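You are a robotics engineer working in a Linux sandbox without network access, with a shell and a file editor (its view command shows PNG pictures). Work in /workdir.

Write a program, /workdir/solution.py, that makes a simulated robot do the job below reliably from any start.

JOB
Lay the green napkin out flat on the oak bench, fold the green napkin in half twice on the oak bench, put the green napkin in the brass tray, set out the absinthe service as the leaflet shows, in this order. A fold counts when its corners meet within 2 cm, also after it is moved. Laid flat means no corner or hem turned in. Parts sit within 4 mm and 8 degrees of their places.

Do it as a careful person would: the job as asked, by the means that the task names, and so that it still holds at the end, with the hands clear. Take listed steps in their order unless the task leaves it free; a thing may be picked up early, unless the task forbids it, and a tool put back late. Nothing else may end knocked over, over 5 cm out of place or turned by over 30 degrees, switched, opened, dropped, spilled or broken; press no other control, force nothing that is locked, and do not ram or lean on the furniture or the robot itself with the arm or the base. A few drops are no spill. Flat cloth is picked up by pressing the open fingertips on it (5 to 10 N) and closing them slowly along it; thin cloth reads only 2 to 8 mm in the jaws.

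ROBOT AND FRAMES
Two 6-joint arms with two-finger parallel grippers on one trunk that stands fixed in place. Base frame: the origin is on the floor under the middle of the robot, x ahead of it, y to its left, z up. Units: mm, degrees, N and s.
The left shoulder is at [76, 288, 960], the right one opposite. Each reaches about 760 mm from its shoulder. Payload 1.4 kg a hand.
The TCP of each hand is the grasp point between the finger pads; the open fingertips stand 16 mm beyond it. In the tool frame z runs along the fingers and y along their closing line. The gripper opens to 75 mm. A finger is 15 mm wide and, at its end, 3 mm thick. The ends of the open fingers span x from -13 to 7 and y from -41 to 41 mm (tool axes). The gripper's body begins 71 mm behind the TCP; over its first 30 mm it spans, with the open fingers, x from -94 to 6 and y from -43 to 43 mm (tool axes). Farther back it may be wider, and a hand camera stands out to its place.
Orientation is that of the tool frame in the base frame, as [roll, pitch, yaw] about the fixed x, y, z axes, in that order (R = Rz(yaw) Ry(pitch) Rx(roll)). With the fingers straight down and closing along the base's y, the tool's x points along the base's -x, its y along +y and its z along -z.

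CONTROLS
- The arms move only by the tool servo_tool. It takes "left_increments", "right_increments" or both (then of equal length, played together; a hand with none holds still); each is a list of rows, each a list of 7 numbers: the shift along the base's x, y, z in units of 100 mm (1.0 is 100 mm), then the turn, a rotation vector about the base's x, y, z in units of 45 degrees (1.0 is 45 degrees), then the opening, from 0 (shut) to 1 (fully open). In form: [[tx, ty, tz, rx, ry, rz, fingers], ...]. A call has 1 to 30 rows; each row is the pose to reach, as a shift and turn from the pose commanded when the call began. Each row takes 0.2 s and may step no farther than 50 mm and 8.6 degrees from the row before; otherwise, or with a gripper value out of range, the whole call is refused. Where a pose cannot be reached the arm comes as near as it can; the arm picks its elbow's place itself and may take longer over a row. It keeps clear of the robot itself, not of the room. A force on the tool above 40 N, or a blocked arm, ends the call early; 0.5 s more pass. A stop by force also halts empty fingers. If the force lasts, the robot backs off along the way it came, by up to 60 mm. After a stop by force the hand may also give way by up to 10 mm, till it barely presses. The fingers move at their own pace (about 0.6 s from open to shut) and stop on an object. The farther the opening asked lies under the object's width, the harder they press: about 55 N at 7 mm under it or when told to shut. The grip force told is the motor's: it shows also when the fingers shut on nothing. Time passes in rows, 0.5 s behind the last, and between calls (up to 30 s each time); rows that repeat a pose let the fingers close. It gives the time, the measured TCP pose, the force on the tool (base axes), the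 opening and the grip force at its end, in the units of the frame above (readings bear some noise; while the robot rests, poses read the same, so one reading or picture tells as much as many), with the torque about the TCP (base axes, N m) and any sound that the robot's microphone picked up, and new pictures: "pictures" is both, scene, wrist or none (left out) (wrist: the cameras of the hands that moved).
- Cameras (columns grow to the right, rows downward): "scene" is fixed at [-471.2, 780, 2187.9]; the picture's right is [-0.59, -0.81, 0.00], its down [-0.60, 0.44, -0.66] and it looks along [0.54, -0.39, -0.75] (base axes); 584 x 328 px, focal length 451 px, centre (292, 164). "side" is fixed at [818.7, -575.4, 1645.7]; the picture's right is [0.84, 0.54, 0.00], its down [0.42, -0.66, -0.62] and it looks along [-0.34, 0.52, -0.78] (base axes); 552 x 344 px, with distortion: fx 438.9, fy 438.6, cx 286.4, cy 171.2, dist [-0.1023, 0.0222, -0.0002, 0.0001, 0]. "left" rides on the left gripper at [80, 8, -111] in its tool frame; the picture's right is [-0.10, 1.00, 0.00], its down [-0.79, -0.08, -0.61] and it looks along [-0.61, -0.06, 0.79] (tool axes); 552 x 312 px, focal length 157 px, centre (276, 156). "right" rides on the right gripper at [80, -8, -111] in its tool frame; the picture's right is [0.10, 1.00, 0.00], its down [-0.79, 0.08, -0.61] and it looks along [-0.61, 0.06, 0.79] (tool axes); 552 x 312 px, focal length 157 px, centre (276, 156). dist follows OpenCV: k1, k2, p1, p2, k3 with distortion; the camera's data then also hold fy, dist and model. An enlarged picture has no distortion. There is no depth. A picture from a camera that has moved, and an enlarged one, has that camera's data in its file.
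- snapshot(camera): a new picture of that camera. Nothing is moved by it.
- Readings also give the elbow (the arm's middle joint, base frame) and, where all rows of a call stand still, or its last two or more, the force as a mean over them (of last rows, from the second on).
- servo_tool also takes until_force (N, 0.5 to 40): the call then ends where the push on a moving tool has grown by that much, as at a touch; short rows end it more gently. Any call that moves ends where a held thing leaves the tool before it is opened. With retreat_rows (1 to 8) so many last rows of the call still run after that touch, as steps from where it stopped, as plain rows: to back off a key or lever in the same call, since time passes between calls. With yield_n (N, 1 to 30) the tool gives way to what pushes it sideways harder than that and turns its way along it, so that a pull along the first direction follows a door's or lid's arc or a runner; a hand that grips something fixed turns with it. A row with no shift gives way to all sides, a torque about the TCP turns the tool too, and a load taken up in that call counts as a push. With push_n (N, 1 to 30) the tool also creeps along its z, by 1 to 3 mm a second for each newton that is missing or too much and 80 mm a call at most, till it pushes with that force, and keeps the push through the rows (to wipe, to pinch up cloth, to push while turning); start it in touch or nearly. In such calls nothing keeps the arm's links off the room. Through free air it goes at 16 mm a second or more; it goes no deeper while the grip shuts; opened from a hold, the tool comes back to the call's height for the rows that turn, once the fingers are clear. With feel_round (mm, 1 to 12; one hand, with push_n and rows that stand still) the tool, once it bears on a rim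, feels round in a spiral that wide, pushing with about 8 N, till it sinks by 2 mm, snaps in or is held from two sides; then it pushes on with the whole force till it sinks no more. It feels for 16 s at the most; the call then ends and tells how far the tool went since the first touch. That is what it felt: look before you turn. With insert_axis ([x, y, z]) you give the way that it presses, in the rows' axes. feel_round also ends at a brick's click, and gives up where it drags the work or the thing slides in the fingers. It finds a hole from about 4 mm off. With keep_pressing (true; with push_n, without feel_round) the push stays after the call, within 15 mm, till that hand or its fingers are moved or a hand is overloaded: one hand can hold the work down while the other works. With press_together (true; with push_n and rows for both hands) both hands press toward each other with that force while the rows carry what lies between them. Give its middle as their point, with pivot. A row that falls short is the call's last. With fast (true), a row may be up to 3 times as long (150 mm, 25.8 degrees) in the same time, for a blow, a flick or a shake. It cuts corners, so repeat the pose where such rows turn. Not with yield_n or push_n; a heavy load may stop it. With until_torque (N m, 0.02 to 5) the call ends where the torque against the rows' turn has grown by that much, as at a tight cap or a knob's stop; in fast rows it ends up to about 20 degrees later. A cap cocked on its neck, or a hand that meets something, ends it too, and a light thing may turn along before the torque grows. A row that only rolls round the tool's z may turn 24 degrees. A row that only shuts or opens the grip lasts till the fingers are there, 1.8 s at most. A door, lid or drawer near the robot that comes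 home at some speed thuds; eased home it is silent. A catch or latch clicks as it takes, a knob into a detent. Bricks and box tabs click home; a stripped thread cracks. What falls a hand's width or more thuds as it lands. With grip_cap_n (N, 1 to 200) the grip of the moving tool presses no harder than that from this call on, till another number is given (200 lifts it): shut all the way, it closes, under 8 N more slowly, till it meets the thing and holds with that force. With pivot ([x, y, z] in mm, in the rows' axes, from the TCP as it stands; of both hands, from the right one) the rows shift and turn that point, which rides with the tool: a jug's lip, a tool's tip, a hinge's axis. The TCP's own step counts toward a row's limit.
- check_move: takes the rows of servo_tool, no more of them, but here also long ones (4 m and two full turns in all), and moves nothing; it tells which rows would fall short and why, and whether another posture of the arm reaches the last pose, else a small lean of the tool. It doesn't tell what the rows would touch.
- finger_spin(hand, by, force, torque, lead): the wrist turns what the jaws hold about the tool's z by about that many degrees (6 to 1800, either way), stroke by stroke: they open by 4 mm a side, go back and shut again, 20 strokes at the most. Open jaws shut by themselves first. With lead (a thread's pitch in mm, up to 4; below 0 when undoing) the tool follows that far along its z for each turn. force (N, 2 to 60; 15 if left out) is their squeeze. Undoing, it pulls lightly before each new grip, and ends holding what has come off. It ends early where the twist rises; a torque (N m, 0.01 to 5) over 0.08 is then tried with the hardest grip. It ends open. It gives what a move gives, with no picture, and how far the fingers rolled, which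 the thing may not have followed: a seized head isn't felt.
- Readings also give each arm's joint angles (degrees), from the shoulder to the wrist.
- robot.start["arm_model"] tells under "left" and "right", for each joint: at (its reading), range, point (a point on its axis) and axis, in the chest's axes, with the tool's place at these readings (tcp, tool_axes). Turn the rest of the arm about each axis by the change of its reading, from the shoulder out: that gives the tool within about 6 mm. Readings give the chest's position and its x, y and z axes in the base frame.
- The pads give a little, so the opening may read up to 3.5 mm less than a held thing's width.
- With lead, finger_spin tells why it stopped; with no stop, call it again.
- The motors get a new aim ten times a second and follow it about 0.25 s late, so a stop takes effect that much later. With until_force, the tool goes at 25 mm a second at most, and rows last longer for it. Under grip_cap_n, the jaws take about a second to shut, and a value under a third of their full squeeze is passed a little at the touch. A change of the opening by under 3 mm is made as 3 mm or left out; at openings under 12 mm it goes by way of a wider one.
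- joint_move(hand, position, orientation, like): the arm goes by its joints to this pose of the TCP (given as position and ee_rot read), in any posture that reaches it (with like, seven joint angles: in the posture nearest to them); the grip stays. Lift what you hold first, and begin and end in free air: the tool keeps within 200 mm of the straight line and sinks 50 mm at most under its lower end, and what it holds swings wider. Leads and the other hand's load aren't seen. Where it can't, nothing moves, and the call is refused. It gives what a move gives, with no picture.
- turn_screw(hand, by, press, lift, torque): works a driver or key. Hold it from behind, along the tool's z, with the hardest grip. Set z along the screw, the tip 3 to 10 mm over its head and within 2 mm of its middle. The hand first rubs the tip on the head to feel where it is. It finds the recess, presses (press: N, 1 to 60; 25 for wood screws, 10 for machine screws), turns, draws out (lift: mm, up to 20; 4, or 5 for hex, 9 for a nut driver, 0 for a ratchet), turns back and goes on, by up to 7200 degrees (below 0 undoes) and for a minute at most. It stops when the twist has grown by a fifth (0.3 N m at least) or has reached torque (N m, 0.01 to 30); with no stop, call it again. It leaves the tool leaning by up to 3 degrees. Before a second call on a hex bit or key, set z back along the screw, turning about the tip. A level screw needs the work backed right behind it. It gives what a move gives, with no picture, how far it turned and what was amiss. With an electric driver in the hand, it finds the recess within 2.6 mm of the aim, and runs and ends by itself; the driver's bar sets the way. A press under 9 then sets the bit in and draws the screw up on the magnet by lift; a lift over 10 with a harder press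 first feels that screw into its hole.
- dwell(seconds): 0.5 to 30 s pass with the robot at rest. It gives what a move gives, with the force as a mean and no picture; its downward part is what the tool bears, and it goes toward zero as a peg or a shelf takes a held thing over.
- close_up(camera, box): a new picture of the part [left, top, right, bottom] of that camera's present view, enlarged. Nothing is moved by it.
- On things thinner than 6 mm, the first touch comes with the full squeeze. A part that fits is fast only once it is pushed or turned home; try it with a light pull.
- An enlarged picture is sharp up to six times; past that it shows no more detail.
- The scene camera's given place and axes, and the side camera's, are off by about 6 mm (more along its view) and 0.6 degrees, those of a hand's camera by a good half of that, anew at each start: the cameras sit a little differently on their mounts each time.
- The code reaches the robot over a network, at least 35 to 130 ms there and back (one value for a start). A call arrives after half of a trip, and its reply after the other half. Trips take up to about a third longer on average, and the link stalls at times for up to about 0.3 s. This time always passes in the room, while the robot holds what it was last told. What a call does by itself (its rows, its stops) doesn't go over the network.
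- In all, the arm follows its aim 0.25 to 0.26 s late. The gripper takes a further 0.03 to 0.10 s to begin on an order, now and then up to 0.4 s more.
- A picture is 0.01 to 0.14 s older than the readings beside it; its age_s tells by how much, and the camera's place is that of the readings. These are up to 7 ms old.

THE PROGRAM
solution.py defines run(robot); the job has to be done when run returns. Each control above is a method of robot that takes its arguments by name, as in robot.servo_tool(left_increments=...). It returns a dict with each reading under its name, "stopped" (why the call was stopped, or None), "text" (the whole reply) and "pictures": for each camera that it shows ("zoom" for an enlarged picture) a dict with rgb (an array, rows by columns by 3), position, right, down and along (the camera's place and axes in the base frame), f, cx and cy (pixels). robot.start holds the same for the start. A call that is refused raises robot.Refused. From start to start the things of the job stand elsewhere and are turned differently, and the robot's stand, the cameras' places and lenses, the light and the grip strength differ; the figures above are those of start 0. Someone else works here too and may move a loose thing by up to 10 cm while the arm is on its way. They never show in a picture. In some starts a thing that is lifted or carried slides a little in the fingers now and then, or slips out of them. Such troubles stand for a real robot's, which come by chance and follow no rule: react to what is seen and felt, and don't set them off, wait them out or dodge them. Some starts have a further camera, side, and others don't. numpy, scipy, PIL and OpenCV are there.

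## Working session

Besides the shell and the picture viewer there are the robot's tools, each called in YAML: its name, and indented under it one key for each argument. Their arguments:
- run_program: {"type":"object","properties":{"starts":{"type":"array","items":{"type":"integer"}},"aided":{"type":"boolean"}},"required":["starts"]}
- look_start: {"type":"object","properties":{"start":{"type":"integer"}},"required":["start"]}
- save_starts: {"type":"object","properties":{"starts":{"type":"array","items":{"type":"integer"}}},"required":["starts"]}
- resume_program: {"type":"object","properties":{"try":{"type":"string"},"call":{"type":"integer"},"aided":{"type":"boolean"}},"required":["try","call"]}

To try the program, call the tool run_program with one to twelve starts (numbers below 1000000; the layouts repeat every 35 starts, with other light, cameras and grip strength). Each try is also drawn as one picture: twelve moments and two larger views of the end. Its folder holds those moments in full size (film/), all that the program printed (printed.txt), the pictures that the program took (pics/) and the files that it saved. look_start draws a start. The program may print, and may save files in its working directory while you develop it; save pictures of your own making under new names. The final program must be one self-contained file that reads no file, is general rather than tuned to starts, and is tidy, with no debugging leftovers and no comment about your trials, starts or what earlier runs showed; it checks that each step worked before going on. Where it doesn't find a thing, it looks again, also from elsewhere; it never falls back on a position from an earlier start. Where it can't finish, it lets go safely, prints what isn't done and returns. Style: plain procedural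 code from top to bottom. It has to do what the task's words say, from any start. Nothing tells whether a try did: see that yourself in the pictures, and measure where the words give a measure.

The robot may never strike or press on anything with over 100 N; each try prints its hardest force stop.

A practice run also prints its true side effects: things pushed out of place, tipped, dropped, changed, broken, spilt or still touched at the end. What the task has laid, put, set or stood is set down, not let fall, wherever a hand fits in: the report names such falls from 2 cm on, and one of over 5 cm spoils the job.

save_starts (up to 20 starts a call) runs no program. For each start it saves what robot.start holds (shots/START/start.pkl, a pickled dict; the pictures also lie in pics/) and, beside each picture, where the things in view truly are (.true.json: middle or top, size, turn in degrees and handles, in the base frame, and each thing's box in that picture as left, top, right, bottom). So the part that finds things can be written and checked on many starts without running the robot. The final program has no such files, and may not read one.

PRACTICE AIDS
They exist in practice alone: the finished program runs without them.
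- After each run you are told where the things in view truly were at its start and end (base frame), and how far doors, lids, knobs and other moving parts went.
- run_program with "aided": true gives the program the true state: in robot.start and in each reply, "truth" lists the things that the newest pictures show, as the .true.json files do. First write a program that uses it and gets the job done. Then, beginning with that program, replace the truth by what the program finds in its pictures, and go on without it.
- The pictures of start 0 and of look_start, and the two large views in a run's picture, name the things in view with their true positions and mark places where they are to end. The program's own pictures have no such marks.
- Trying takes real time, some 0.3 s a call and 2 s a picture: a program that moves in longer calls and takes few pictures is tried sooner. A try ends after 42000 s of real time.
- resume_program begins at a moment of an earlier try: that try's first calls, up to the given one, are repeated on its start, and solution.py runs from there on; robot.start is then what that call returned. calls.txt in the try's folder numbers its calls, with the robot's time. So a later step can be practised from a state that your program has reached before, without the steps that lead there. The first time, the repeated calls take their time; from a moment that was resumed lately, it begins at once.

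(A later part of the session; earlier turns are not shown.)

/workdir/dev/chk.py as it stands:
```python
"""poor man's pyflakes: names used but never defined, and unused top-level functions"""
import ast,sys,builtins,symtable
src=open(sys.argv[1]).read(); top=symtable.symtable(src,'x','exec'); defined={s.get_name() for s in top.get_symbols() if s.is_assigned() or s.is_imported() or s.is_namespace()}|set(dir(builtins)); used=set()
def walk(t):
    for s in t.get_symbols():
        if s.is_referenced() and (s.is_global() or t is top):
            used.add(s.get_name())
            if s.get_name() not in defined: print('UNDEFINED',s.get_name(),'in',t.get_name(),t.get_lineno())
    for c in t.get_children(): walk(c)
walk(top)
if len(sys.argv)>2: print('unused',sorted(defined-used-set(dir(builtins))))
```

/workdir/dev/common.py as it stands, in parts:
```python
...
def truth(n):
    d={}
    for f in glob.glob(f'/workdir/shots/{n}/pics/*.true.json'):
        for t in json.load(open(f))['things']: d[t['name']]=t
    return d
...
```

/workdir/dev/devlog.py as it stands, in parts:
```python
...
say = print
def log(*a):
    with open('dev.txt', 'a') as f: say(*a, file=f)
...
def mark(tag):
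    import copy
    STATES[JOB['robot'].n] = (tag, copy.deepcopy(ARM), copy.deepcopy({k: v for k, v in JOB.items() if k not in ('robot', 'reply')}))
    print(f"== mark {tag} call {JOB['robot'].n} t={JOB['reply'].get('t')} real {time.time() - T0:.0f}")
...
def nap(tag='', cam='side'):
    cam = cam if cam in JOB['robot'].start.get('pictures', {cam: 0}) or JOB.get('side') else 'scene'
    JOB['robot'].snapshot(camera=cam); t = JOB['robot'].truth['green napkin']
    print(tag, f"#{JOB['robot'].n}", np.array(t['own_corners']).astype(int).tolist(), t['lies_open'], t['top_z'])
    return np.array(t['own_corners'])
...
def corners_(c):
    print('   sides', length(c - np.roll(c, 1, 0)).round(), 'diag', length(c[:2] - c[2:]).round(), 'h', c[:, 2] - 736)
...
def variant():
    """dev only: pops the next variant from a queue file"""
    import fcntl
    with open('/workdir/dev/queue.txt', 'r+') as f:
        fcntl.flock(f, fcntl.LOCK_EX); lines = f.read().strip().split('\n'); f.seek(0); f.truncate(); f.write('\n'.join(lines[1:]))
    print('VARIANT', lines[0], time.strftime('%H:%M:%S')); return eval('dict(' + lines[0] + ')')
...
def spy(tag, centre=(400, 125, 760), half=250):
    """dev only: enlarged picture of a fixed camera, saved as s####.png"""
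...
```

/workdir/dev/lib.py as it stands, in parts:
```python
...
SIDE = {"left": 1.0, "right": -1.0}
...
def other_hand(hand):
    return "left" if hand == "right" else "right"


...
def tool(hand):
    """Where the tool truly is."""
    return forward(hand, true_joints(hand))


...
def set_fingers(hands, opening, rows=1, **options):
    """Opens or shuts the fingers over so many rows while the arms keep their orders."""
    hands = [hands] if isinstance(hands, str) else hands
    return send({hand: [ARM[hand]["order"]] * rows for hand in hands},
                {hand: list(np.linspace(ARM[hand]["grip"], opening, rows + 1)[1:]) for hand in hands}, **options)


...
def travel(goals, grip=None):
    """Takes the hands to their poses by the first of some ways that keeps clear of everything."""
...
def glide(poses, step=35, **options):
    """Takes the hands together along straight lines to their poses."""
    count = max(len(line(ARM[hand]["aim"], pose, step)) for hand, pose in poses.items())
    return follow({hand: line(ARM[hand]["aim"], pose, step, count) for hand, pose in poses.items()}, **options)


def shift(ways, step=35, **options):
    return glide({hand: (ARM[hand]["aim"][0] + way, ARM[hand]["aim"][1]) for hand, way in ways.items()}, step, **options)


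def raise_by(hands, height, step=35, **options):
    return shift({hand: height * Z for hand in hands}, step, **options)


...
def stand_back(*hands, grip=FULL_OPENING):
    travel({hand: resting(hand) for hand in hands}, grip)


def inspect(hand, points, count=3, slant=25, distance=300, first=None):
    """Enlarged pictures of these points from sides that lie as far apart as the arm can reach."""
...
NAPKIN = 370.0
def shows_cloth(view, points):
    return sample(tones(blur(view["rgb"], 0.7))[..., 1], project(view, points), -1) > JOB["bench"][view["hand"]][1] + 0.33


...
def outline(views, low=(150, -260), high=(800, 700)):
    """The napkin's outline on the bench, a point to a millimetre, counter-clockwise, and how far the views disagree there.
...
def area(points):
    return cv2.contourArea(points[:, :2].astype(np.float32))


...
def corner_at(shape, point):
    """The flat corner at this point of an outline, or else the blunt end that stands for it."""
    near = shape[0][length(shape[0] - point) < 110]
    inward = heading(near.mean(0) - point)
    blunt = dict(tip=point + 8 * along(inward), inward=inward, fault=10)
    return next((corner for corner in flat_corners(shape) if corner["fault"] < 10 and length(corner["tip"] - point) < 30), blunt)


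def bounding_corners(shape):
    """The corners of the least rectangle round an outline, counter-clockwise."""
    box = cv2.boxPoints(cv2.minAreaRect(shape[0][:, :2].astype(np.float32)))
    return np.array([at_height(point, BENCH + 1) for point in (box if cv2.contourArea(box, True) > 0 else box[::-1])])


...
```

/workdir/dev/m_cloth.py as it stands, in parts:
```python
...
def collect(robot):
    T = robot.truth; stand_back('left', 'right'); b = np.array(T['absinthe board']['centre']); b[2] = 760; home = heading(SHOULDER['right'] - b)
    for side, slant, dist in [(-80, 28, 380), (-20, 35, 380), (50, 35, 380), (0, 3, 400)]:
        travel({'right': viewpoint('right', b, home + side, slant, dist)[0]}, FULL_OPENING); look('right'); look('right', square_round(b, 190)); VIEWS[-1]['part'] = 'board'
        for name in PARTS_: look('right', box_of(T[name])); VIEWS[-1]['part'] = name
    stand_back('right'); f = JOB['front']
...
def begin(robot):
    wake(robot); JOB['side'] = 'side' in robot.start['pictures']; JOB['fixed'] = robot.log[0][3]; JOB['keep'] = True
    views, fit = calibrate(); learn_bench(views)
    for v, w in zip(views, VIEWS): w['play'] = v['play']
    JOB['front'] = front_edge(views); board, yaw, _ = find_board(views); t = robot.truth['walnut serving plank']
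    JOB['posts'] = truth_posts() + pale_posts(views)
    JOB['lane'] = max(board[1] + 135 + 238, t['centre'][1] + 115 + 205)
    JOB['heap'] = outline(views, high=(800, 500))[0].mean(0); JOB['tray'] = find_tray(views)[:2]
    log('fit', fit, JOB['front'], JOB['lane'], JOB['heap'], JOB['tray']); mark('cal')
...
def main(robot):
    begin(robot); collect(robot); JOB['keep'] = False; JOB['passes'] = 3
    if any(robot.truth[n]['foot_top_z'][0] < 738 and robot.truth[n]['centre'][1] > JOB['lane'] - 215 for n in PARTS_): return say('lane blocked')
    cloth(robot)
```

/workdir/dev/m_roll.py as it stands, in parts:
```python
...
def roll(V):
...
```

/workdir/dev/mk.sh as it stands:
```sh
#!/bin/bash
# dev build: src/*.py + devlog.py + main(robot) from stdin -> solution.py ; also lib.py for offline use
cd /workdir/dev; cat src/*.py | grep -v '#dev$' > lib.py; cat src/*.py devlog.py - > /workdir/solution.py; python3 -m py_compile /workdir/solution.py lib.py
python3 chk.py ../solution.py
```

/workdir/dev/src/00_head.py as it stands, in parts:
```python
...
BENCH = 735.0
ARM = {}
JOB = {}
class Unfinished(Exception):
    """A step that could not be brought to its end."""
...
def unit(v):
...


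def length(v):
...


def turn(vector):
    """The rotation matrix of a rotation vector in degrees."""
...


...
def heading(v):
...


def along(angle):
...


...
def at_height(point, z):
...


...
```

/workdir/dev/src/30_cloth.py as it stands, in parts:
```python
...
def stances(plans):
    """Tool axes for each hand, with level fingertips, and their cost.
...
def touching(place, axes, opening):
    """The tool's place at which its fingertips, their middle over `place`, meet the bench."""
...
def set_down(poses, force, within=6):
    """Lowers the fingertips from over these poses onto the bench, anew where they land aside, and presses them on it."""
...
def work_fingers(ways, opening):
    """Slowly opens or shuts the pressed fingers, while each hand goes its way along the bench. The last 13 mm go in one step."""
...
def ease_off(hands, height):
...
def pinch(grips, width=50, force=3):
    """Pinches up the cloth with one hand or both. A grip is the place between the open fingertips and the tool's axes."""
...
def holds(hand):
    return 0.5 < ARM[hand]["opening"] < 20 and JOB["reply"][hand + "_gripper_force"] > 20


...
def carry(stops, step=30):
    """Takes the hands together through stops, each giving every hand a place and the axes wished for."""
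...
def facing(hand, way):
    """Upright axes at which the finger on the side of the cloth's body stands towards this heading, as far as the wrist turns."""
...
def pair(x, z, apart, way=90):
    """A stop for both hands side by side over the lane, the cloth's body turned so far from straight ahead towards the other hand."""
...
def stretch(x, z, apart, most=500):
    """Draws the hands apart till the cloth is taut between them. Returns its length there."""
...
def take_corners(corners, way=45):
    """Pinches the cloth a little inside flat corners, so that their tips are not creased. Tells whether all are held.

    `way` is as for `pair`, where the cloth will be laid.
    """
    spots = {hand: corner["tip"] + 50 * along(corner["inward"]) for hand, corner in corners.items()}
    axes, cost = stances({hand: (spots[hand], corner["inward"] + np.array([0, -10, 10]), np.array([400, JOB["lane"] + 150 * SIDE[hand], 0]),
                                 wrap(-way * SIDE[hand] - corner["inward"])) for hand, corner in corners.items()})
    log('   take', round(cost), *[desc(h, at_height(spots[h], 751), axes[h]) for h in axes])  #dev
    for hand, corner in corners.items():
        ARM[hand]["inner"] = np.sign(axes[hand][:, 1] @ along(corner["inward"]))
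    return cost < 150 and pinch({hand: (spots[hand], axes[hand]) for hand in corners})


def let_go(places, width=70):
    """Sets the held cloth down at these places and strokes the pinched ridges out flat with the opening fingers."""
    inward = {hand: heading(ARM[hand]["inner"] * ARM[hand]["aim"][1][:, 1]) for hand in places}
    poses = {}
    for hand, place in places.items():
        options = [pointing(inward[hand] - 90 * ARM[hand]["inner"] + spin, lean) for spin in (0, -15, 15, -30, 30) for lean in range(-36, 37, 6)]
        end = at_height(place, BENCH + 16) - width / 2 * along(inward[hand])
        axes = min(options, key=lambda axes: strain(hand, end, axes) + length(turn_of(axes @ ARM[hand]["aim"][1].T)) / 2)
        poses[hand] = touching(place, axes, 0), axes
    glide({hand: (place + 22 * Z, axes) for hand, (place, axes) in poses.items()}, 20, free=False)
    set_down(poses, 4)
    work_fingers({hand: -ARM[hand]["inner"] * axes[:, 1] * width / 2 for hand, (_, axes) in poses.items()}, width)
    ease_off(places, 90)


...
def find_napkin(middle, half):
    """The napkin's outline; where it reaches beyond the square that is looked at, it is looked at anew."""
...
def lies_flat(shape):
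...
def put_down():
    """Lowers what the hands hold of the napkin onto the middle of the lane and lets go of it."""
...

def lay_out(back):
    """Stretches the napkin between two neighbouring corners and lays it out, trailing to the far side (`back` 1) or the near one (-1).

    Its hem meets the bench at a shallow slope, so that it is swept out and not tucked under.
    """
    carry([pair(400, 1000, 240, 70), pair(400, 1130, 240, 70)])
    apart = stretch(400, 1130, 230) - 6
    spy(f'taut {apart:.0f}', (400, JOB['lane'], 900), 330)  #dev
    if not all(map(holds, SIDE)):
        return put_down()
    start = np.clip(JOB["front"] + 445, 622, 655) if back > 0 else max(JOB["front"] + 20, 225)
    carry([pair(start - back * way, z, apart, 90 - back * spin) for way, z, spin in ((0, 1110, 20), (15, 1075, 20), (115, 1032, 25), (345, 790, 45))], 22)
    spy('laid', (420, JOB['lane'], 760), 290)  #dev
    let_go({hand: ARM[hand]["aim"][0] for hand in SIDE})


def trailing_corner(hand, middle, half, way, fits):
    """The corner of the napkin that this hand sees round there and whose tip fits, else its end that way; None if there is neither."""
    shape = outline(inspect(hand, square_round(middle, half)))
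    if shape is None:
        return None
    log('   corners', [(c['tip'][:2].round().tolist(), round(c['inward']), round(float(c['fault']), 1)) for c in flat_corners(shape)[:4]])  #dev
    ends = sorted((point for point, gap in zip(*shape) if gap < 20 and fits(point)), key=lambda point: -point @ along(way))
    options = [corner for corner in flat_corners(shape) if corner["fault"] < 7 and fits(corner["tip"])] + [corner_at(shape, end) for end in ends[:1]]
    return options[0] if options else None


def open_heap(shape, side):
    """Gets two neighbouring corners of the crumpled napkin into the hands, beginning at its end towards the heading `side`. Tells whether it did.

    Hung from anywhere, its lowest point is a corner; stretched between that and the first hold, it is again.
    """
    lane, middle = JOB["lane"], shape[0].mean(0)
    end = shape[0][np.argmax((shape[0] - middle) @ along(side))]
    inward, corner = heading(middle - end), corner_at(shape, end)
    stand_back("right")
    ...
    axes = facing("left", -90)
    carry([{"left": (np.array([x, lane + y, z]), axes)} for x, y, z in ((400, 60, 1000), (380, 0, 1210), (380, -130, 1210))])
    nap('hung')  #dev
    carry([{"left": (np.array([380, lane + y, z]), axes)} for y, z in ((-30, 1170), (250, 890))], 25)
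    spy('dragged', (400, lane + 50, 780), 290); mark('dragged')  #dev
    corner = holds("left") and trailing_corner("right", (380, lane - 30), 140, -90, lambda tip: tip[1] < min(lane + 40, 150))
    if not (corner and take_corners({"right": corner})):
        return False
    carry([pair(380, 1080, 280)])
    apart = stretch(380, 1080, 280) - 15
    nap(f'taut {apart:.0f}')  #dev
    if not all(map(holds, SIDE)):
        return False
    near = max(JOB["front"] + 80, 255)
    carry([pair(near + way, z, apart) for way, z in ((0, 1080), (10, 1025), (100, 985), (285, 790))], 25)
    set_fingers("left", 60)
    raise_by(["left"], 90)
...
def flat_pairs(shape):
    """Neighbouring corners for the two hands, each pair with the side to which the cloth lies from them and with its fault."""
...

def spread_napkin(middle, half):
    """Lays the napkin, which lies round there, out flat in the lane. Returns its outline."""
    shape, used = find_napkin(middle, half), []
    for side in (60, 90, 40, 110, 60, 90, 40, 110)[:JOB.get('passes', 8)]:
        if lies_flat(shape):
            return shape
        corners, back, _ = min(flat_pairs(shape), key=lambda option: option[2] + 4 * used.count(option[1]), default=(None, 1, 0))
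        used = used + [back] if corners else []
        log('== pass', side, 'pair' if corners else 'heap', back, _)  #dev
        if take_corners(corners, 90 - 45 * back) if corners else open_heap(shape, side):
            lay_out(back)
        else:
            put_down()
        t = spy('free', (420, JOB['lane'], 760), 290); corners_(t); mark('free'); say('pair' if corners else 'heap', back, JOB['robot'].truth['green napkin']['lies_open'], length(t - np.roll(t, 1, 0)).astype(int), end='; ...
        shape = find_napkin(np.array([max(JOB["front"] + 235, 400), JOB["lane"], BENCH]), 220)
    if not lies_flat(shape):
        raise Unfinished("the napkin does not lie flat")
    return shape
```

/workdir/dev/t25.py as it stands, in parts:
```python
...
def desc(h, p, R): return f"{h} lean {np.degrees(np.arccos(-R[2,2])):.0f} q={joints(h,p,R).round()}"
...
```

```bash
cd /workdir/dev; cp -r src src_old9; cat src/00_head.py | sed -n 15,65p; python - <<'E'
import re
p='src/30_cloth.py'; s=open(p).read()
s=s.replace('''JOB["reply"][hand + "_gripper_force"] > 20''','''JOB["reply"][hand + "_gripper_force"] > 6''')
s=s.replace('''    spots = {hand: corner["tip"] + 50 * along(corner["inward"]) for hand, corner in corners.items()}
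''','''    spots = {hand: corner.get("spot", corner["tip"] + 50 * along(corner["inward"])) for hand, corner in corners.items()}
''')
s=s.replace("    set_down(poses, 4)\n    work_fingers({hand: -ARM","    set_down(poses, 2.5)\n    work_fingers({hand: -ARM")
a=s.index('def lay_out(back):'); b=s.index('def trailing_corner(')
s=s[:a]+'''def lay_out(back, hem=0):
    """Stretches the napkin between two neighbouring corners and lays it out, trailing to the far side (`back` 1) or the near one (-1).

    Its hem meets the bench at a shallow slope, so that it is swept out and not tucked under; so do the held corners, the other way.
    """
    carry([pair(400, 1000, 240, 70), pair(400, 1130 + 30 * hem, 240, 70)])
    apart = stretch(400, 1130 + 30 * hem, 230) - 6
    spy(f'taut {apart:.0f}', (400, JOB['lane'], 900), 330)  #dev
    if not all(map(holds, SIDE)):
        return put_down()
    start = np.clip(JOB["front"] + 455, 640, 655) if back > 0 else max(JOB["front"] + 5, 200)
    path = (0, 1110, 0, 20), (15, 1075, 0, 20), (115, 1032, 0, 25), (325, 815, 0, 45), (275, 768, 50, 45), (335, 765, 0, 45)
    if hem:
        path = (0, 1150, 0, 0), (15, 1115, 0, 0), (115, 1072, 0, 0), (370, 810, 0, 0), (385, 768, 30, 0), (405, 765, 0, 0)
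    carry([pair(start - back * way, z, apart - narrow, 90 - back * spin) for way, z, narrow, spin in path[:4]], 22)
    spy('laid', (420, JOB['lane'], 760), 290)  #dev
    carry([pair(start - back * way, z, apart - narrow, 90 - back * spin) for way, z, narrow, spin in path[4:]], 15)
    spy('swept', (420, JOB['lane'], 760), 290)  #dev
    let_go({hand: ARM[hand]["aim"][0] for hand in SIDE})


'''+s[b:]
a=s.index('def open_heap('); b=s.index("    carry([pair(380, 1080, 280)])")
s=s[:a]+'''def take_heap(shape, side):
    """Takes the crumpled napkin into the left hand by its end towards the heading `side`, by its upper folds alone if that can be."""
    middle = shape[0].mean(0)
    end = shape[0][np.argmax((shape[0] - middle) @ along(side))]
    inward, corner = heading(middle - end), corner_at(shape, end)
    stand_back("right")
    if corner["fault"] < 4:
        return take_corners({"left": corner})
    place = end + 30 * along(inward)
    axes = stances({"left": (place, inward + np.array([0, 20, -20]), place, 0)})[0]["left"]
    ARM["left"]["inner"] = np.sign(axes[:, 1] @ along(inward))
    travel({"left": (touching(place, axes, 50) + 110 * Z, axes)}, grip=50)
    raise_by(["left"], -95, 20, free=False)
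    set_fingers("left", 0, rows=2)
    log('   bite', ARM['left']['opening'], holds('left'))  #dev
    raise_by(["left"], 40)
    return holds("left") or pinch({"left": (place + 15 * along(inward), axes)}, 60, 4)


def hanging_length():
    """How far the napkin hangs below the left hand's grasp point, as the right hand sees it."""
    top = tool("left")[0]
    view, = inspect("right", at_height(top, 870) + np.array([[-110, -110, -150], [110, 110, 150], [-110, 110, 0], [110, -110, 0]]), 1, 60, 400)
    across = along(heading(top - view["place"]) + 90)
    plane = top - np.arange(200, 520, 2)[:, None, None] * Z + np.arange(-110, 110, 2)[:, None] * across
    parts, count = ndimage.label(ndimage.binary_opening(shows_cloth(view, plane)))
    cv2.imwrite(f"h{JOB['robot'].n:04d}.png", view['rgb'][..., ::-1])  #dev
    return 200 + 2 * np.nonzero(parts == 1 + np.bincount(parts.ravel())[1:].argmax())[0].max() if count else 400


def trail_out(spin):
    """Hangs the napkin from the left hand, turned by so much, and trails it out to the left. Returns the corner at its end, or None."""
    start = np.array([380, JOB["lane"] - 140, 0])
    axes = facing("left", spin - 90)
    carry([{"left": (start + (0, y, z), axes)} for y, z in ((190, 1000), (140, 1220), (0, 1220))])
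    t = nap('hung')  #dev
    if not holds("left"):
        return None
    touch = np.clip(BENCH + hanging_length(), 1000, 1200)
    log('   touch', touch, 'true', round(tool('left')[0][2] - t[:, 2].min() + 736))  #dev
    stand_back("right")
    carry([{"left": (start + (0, y, z), turn(-lean * X) @ axes)}
           for y, z, lean in ((15, touch + 20, 0), (145, touch - 40, 0), (touch - 745, 880, 25))], 25)
    spy('dragged', (400, JOB['lane'] + 50, 780), 290); mark('dragged')  #dev
    return trailing_corner("right", (380, JOB["lane"] - 40), 140, -90, lambda tip: tip[1] < min(JOB["lane"] + 30, 150))


def open_heap(shape, side):
    """Gets two neighbouring corners of the crumpled napkin into the hands, beginning at its end towards the heading `side`. Tells whether it did.

    Hung from anywhere, its lowest point is a corner; stretched between that and the first hold, it is again.
    """
    lane = JOB["lane"]
    if not take_heap(shape, side):
        return False
    for spin, fault in ((0, 5), (60, 6.5), (-60, 99)):
        corner = trail_out(spin)
        if not holds("left") or corner and corner["fault"] < fault:
            break
    if not (corner and take_corners({"right": corner})):
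        return False
'''+s[b:]
a=s.index('def spread_napkin(')
s=s[:a]+'''def stroke(corners):
    """Presses the shut fingers on two corners of the napkin and draws them apart."""
    axes, cost = stances({hand: (corner["tip"], corner["inward"] + np.array([0, 45, -45, 90]), corner["tip"], 0) for hand, corner in corners.items()})
    log('   stroke', round(cost), *[desc(h, at_height(corners[h]['tip'], 751), axes[h]) for h in axes])  #dev
    if cost > 150:
        return
    spots = {hand: touching(corner["tip"] + (20 if corner["fault"] < 10 else 35) * along(corner["inward"]), axes[hand], 0) for hand, corner in corners.items()}
    skims = {hand: spots[hand] + 25 * along(corner["inward"]) + 12 * Z for hand, corner in corners.items()}
    travel({hand: (skims[hand] + 80 * Z, axes[hand]) for hand in SIDE}, grip=0)
    glide({hand: (skims[hand], axes[hand]) for hand in SIDE}, free=False)
    glide({hand: (spots[hand] + 5 * Z, axes[hand]) for hand in SIDE}, 10, free=False)
    raise_by(SIDE, -5, push=-3 * Z, free=False)
    shift({hand: 35 * unit((spots[hand] - spots[other_hand(hand)]) * [1, 1, 0]) for hand in SIDE}, 7, free=False)
    ease_off(SIDE, 80)


def napkin_ends(shape):
    """The four corners of the nearly open napkin: near right, far right, far left, near left."""
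    points = bounding_corners(shape)
    points = np.roll(points, -np.argmin(points @ [1, 1, 0]), 0)
    return [corner_at(shape, shape[0][np.argmin(length(shape[0] - point))]) for point in points]


def smooth_out(shape):
    """Draws the ridges out of the open napkin, along the lines between its corners that fall short the most. Returns its outline."""
    lines = [(2, 0), (3, 1), (3, 0), (2, 1)]
    for _ in range(3):
        ends = napkin_ends(shape)
        slack = [NAPKIN * (1, 2 ** 0.5)[(left - right) % 2 == 0] - length(ends[left]["tip"] - ends[right]["tip"]) for left, right in lines]
        log('   slack', lines, np.round(slack), [round(float(e['fault']), 1) for e in ends])  #dev
        if max(slack) < 7:
            break
        left, right = lines.pop(np.argmax(slack))
        stroke({"left": ends[left], "right": ends[right]})
        corners_(spy('stroked', (420, JOB['lane'], 760), 290)); say('s', JOB['robot'].truth['green napkin']['lies_open'], end=' ')  #dev
        shape = find_napkin(shape[0].mean(0), 210)
    return shape


def spread_napkin(middle, half):
    """Lays the napkin, which lies round there, out flat in the lane. Returns its outline."""
    shape, used = find_napkin(middle, half), []
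    for side in (60, 90, 40, 110, 60, 90, 40, 110)[:JOB.get('passes', 8)]:
        if lies_flat(shape):
            return shape
        corners, back, _ = min(flat_pairs(shape), key=lambda option: option[2] + 8 * used.count(option[1]), default=(None, 1, 0))
        used = used + [back] if corners else [1]
        hem = bool(corners) and back < 0 and JOB.get('hem')  #dev
        if hem:  #dev
            way = heading(corners['left']['tip'] - corners['right']['tip'])  #dev
            corners = {h: dict(c, inward=way + 90 + 90 * SIDE[h], spot=c['tip'] - 45 * SIDE[h] * along(way) + 14 * along(way + 90)) for h, c in corners.items()}  #dev
        log('== pass', side, 'pair' if corners else 'heap', back, _, hem)  #dev
        if take_corners(corners, 90 - 45 * back * (not hem)) if corners else open_heap(shape, side):
            lay_out(back, bool(hem))
        else:
            put_down()
        t = spy('free', (420, JOB['lane'], 760), 290); corners_(t); mark('free'); say('hem' if hem else 'pair' if corners else 'heap', back, JOB['robot'].truth['green napkin']['lies_open'], end=' ')  #dev
        shape = find_napkin(np.array([max(JOB["front"] + 235, 400), JOB["lane"], BENCH]), 220)
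        if area(shape[0]) > 0.85 * NAPKIN ** 2:
            shape = smooth_out(shape)
    if not lies_flat(shape):
        raise Unfinished("the napkin does not lie flat")
    return shape
'''
open(p,'w').write(s)
E
cat src/35_fold.py
```

```text
ARM = {}
JOB = {}


class Unfinished(Exception):
    """A step that could not be brought to its end."""


# ---------------------------------------------------------------- geometry

def unit(v):
    v = np.asarray(v, float)
    return v / np.maximum(np.linalg.norm(v, axis=-1, keepdims=True), 1e-12)


def length(v):
    return np.linalg.norm(v, axis=-1)


def turn(vector):
    """The rotation matrix of a rotation vector in degrees."""
    return Rotation.from_rotvec(np.radians(vector)).as_matrix()


def turn_of(matrix):
    return np.degrees(Rotation.from_matrix(matrix).as_rotvec())


def heading(v):
    return np.degrees(np.arctan2(v[1], v[0]))


def along(angle):
    angle = np.radians(angle)
    return np.stack([np.cos(angle), np.sin(angle), np.zeros_like(angle)], -1)


def wrap(angle, period=360):
    return (angle + period / 2) % period - period / 2


def at_height(point, z):
    return np.array([point[0], point[1], z], float)


def pointing(yaw=0.0, lean=0.0, lean_to=None):
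    """Tool axes: fingers down and closing across `yaw`, their tips leant out towards `lean_to`."""
    axis = along((yaw if lean_to is None else lean_to) - 90)
    return turn(axis * lean) @ turn(Z * yaw) @ np.diag([-1.0, 1.0, -1.0])




# ---------------------------------------------------------------- folding

def crease_ends(corners, inside):
    """The spots for both hands, a little inside the middles of the napkin's left and right hems."""
    middles = (corners + np.roll(corners, 1, 0)) / 2
    first = np.argmax(middles[:, 1])
    way = unit(middles[first] - middles[first - 2])
    return {"left": middles[first] - inside * way, "right": middles[first - 2] + inside * way}


def hem_distances(hand, spot, across):
    """How far this hand's camera shows the far hem, the near hem and its own side's hem to be from a spot at the crease's end."""
    view, inward, asides = look(hand), -SIDE[hand] * across, np.arange(40, 130, 4)
    ends = [edge_distance(view, spot, way * np.cross(across, Z), -way * SIDE[hand] * asides, 100, 240) for way in (1, -1)]
    log('   hems', hand, np.round(ends, 1))  #dev
    return *ends, edge_distance(view, spot, -inward, np.r_[-asides, asides], -25, 50)


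def take_crease(corners):
    """Pinches the flat napkin at both ends of its middle line. Returns how much cloth hangs from each hand, or None if they have no hold."""
    inside = 16
    spots = crease_ends(corners, inside)
    across = unit(spots["left"] - spots["right"])
    ahead = np.cross(across, Z)
    axes = {hand: min((pointing(heading(across), lean) for lean in range(-30, 31, 6)),
                      key=lambda axes: strain(hand, at_height(spot + 8 * SIDE[hand] * across, BENCH + 12), axes, alone=True) + 100 * (1 + axes[2, 2]))
            for hand, spot in spots.items()}
    travel({hand: (at_height(spots[hand], BENCH + 85), axes[hand]) for hand in SIDE}, grip=50)
    t0 = nap('before')  #dev
    for hand, side in SIDE.items():
        far, near, edge = hem_distances(hand, spots[hand], across)
        if np.isnan(far + near + edge):
            return None
        spots[hand] = spots[hand] + (far - near) / 2 * ahead + (edge - inside) * side * across
    for width, force in ((50, 4), (46, 5)):
        set_fingers(list(SIDE), width)
        ruck({hand: (touching(spots[hand], axes[hand], width), axes[hand]) for hand in SIDE}, force, 2.5)
        hems = {hand: np.nan_to_num(hem_distances(hand, fingertips(hand), across)[:2], nan=168) for hand in SIDE}
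        log('   moved', ((nap('rucked') - t0) @ ahead).round()); say('ruck', [int(a - b) for a, b in hems.values()], end='; ')  #dev
        if width < 50 or max(abs(far - near) for far, near in hems.values()) < 12:
            break
        spots = {hand: fingertips(hand) + (far - near) / 2 * ahead for hand, (far, near) in hems.items()}
        ease_off(SIDE, 12)
    grip_ruck(SIDE)
    log('   moved', ((nap('pinched') - t0) @ ahead).round(), [ARM[h]['opening'] for h in SIDE]); mark('pinched')  #dev
    return {hand: hems[hand].mean() - 7 for hand in SIDE} if all(map(holds, SIDE)) else None


def trailing(crease, tilt):
    """Tool axes that close across a crease of this heading, their tips tilted towards its right."""
    return turn(-tilt * along(crease)) @ pointing(crease)


def lay_over(hanging):
    """The first fold: lifts the napkin by its middle line and lays both halves down together, their hems to the far side."""
    hang, half = np.mean(list(hanging.values())), span() / 2
    end = np.array([486 - hang, JOB["lane"] + 15, BENCH + 16])
    lifted = {hand: (at_height(ARM[hand]["aim"][0], BENCH + 49 + hang), ARM[hand]["aim"][1]) for hand in SIDE}
    steps = (hang + 100, hang + 21, 0), (hang + 86, hang + 4, 0), (hang - 14, hang - 36, 10), (15, 20, 30), (0, 12, 30)
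    carry([lifted] + [{hand: (end + (ahead, side * half, height), trailing(90, tilt)) for hand, side in SIDE.items()} for ahead, height, tilt in steps], 20)


def leave_crease(hand):
    shift({hand: 6 * Z}, grip=46, free=False)
    shift({hand: 35 * Z - 40 * X}, 12, free=False)
    raise_by([hand], 80)


def roll_over(hanging):
    """The second fold: the left hand swings its end of the crease low round the middle and lays it on the other end.

    The free corners trail after it. Tells whether the hand kept its hold.
    """
    start, end = ARM["left"]["aim"][0], ARM["right"]["aim"][0] + (hanging["right"] - hanging["left"] - 4) * X
    middle = (start + ARM["right"]["aim"][0]) / 2 + (np.mean(list(hanging.values())) - 164) * X

    def stop(angle):
        height, tilt = np.interp(angle, [0, 25, 140, 180], [0, 40, 40, 4]), np.interp(angle, [0, 45], [30, -35])
        bearing, radius = (np.interp(angle, [0, 180], [measure(start - middle), measure(end - middle)]) for measure in (heading, length))
        return {"left": (middle + np.sqrt(radius ** 2 - height ** 2) * along(bearing) + height * Z, trailing(90 - angle, tilt))}

    carry([stop(angle) for angle in range(10, 61, 10)], 15)
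    leave_crease("right")
    stand_back("right")
    carry([stop(angle) for angle in range(70, 181, 10)], 15)
    held = holds("left")
    show('left', 'rolled'); mark('rolled')  #dev
    leave_crease("left")
    return held


def is_quarter(shape):
    """Tells whether this outline is that of the napkin folded twice with its corners together."""
    corners = bounding_corners(shape)
    sides, short = length(corners - np.roll(corners, 1, 0))[:2], cdist(corners, shape[0]).min(1)
    log('   quarter?', sides.round(), short.round(), round(area(shape[0]) / sides.prod(), 3)); say('box', sides.astype(int), int(short.max()), end='; ')  #dev
    return sides.min() > NAPKIN / 2 - 12 and sides.max() < NAPKIN / 2 + 20 and short.max() < 22


def fold_napkin(shape):
    """Folds the flat napkin in half twice. Returns its outline then, or None if that went wrong."""
    hanging = take_crease(four_corners(shape))
    if hanging:
        lay_over(hanging)
        t = spy('strip'); say('strip', length(t - np.roll(t, 1, 0)).astype(int), end='; '); JOB['hanging'] = hanging; mark('strip')  #dev
    if not (hanging and all(map(holds, SIDE)) and roll_over(hanging)):
        set_fingers(list(SIDE), 60)
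        raise_by(SIDE, 60)
        return None
    say('fold', spread(spy('quarter', (400, JOB['lane'] - 60, 750), 180)), end='; '); mark('quarter')  #dev
    shape = find_napkin(np.array([402, JOB["lane"] - 78, BENCH]), 130)
    return shape if is_quarter(shape) else None


# ---------------------------------------------------------------- the tray

def see_tray(near):
    """The tray's middle and heading, seen by the left hand from over this place, or from elsewhere."""
    for middle, half in ((near, 190), (near, 280), (np.array([400, 420, BENCH]), 330)):
        middle, yaw, score = find_tray(inspect("left", square_round(middle, half), 2, 18, 2.1 * half))
        log('   tray', middle.round(), yaw, round(score, 2))  #dev
        if score > 0.3:
            return middle, yaw
    raise Unfinished("the tray is not to be seen")


def rim_posts(middle, yaw):
    edge = np.linspace(-1, 1, 8)
    return [(*(middle + 120 * (i * along(yaw) + j * along(yaw + 90)))[:2], 8, TRAY_RIM) for i in edge for j in edge if max(abs(i), abs(j)) == 1]


def slide_tray(tray, goal):
    """Draws the tray along the bench to the goal, with the shut fingers hooked behind its wall. Returns where it then is."""
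    for _ in range(4):
        middle, yaw = tray
        way = (goal - middle) * [1, 1, 0]
        if length(way) < 20:
            break
        normal = along(yaw + 90 * round((heading(way) - yaw) / 90))
        wall = at_height(middle, 765) + 113 * normal + np.cross(Z, normal) * np.clip(113 * np.cross(normal, way)[2] / (normal @ way), -90, 90)
        axes = min((pointing(heading(normal) + spin, lean) for spin in (90, -90) for lean in (0, -12, 12, -24, 24)),
                   key=lambda axes: sum(strain("left", spot, axes) for spot in (wall, wall + way)) + 100 * (1 + axes[2, 2]))
        travel({"left": (wall - 13 * normal + 90 * Z, axes)}, grip=0)
        raise_by(["left"], -90, 20)
        move("left", wall + way + 9 * unit(way), step=12, free=False)
        show('left', 'slid')  #dev
        shift({"left": 8 * Z - 12 * unit(way)}, 10, free=False)
        raise_by(["left"], 90)
        tray = see_tray(goal)
    return tray


def parking_place(middle, yaw):
    """Where the tray is out of the lane and clear of the other things."""
    y = max(middle[1], JOB["lane"] + 228 + 120 * abs(along(yaw)).sum())
    posts = np.array(JOB["posts"])
    for x in np.arange(max(middle[0], JOB["front"] + 170), max(JOB["front"] + 110, 320), -10):
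        if (cdist(np.array(rim_posts(np.array([x, y, 0]), yaw))[:, :2], posts[:, :2]) - posts[:, 2]).min() > 15:
            break
    return np.array([x, y, TRAY_RIM])


def take_closed_corner(tip, inward):
    """Pins the folded napkin inside its closed corner with one finger and sweeps the corner up against it with the other."""
    width = 44
    spot = tip + (30 - width / 2) * along(inward)
    axes = turn(4 * along(inward - 90)) @ stances({"left": (spot, [inward], JOB["tray"][0], -20)})[0]["left"]
    pose = touching(spot, axes, 0) + 2 * Z, axes
    travel({"left": (pose[0] + 80 * Z, axes)}, grip=width)
    set_down({"left": pose}, 4, 3)
    work_fingers({"left": (width - 15) / 2 * along(inward)}, 15)
    grip_ruck(["left"])
    return holds("left")


def trailed(path, bearing):
    """The headings that the towed napkin's diagonal takes at the points of this path."""
    bearings = []
    for step in np.diff(path, axis=0):
        bearing += np.degrees(np.sin(np.radians(heading(step) - bearing)) * length(step) / 125)
        bearings.append(bearing)
    return np.array(bearings)


def tow(bearing, middle, yaw):
    """Draws the folded napkin, low and by the corner that the left hand holds, over the rim and square into the tray."""
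    place, axes = ARM["left"]["aim"]
    arrival = 105 + wrap(yaw + 45 - 105, 90)
    start, end = at_height(place, 0), at_height(middle, 0) + 103 * along(arrival)
    shares = np.linspace(0, 1, 25)[:, None]
    paths = [(1 - shares) ** 2 * start + 2 * shares * (1 - shares) * (end - 0.5 * length(end - start) * along(arrival + lead)) + shares ** 2 * end
             for lead in range(-60, 61, 2)]
    path = min(paths, key=lambda path: abs(trailed(path, bearing)[-1] - arrival))
    heights = np.interp(np.arange(1, 25), [0, 3, 20, 24], [16, 45, 45, 18])
    log('   tow', arrival, trailed(path, bearing)[::4].round(), path[::4, :2].round().tolist())  #dev
    carry([{"left": (at_height(point, BENCH + 16 + height), turn((now - bearing) * Z) @ axes)}
           for point, height, now in zip(path[1:], heights, trailed(path, bearing))][2::3], 14)
    return arrival


def put_in_tray(shape):
    """Takes the folded napkin into the tray and sees that it lies inside it."""
    bearing = 135
    for _ in range(4):
        stand_back("right")
        JOB["tray"] = middle, yaw = see_tray(JOB["tray"][0])
        corners = four_corners(shape)
        tip = corners[np.argmax(corners @ along(bearing))]
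        bearing = heading(tip - corners.mean(0))
        if take_closed_corner(tip, bearing + 180):
            mark('took')  #dev
            bearing = tow(bearing, middle, yaw)
        set_fingers("left", 40)
        shift({"left": 25 * Z + 10 * along(bearing)}, 12, free=False)
        raise_by(["left"], 90)
        say('tow', spread(spy('tray', middle, 180)), end='; '); mark('towed')  #dev
        near = fingertips("left") - 110 * along(bearing)
        shape = outline(inspect("left", square_round(near, 170), 2, 20, 380)) or find_napkin(np.array([400, JOB["lane"] + 100, BENCH]), 260)
        log('   in tray?', abs((shape[0] - middle) @ along(np.array([yaw, yaw + 90])).T).max(0).round()); is_quarter(shape)  #dev
        if abs((shape[0] - middle) @ along(np.array([yaw, yaw + 90])).T).max() < TRAY[0] / 2 + 3:
            return
    raise Unfinished("the napkin is not in the tray")
```

```bash
cd /workdir/dev; sed -i 's/(touch - 745, 880, 25))/(min(touch - 745, 400), 880, 25))/' src/30_cloth.py
python - <<'E'
s=open('m_cloth.py').read()
s=s.replace("begin(robot); collect(robot); JOB['keep'] = False; JOB['passes'] = 3","v = variant(); begin(robot); JOB.update(v); JOB['keep'] = False; JOB['passes'] = 2").replace("; JOB['keep'] = True","").replace("115 + 205","115 + 220")
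open('m_cloth.py','w').write(s)
E
for i in 1 2 3 4 5; do echo "hem=0"; echo "hem=1"; done > queue.txt; ./mk.sh < m_cloth.py
```

```text
UNDEFINED h in top 1675
UNDEFINED lift in unpinch 1683
```

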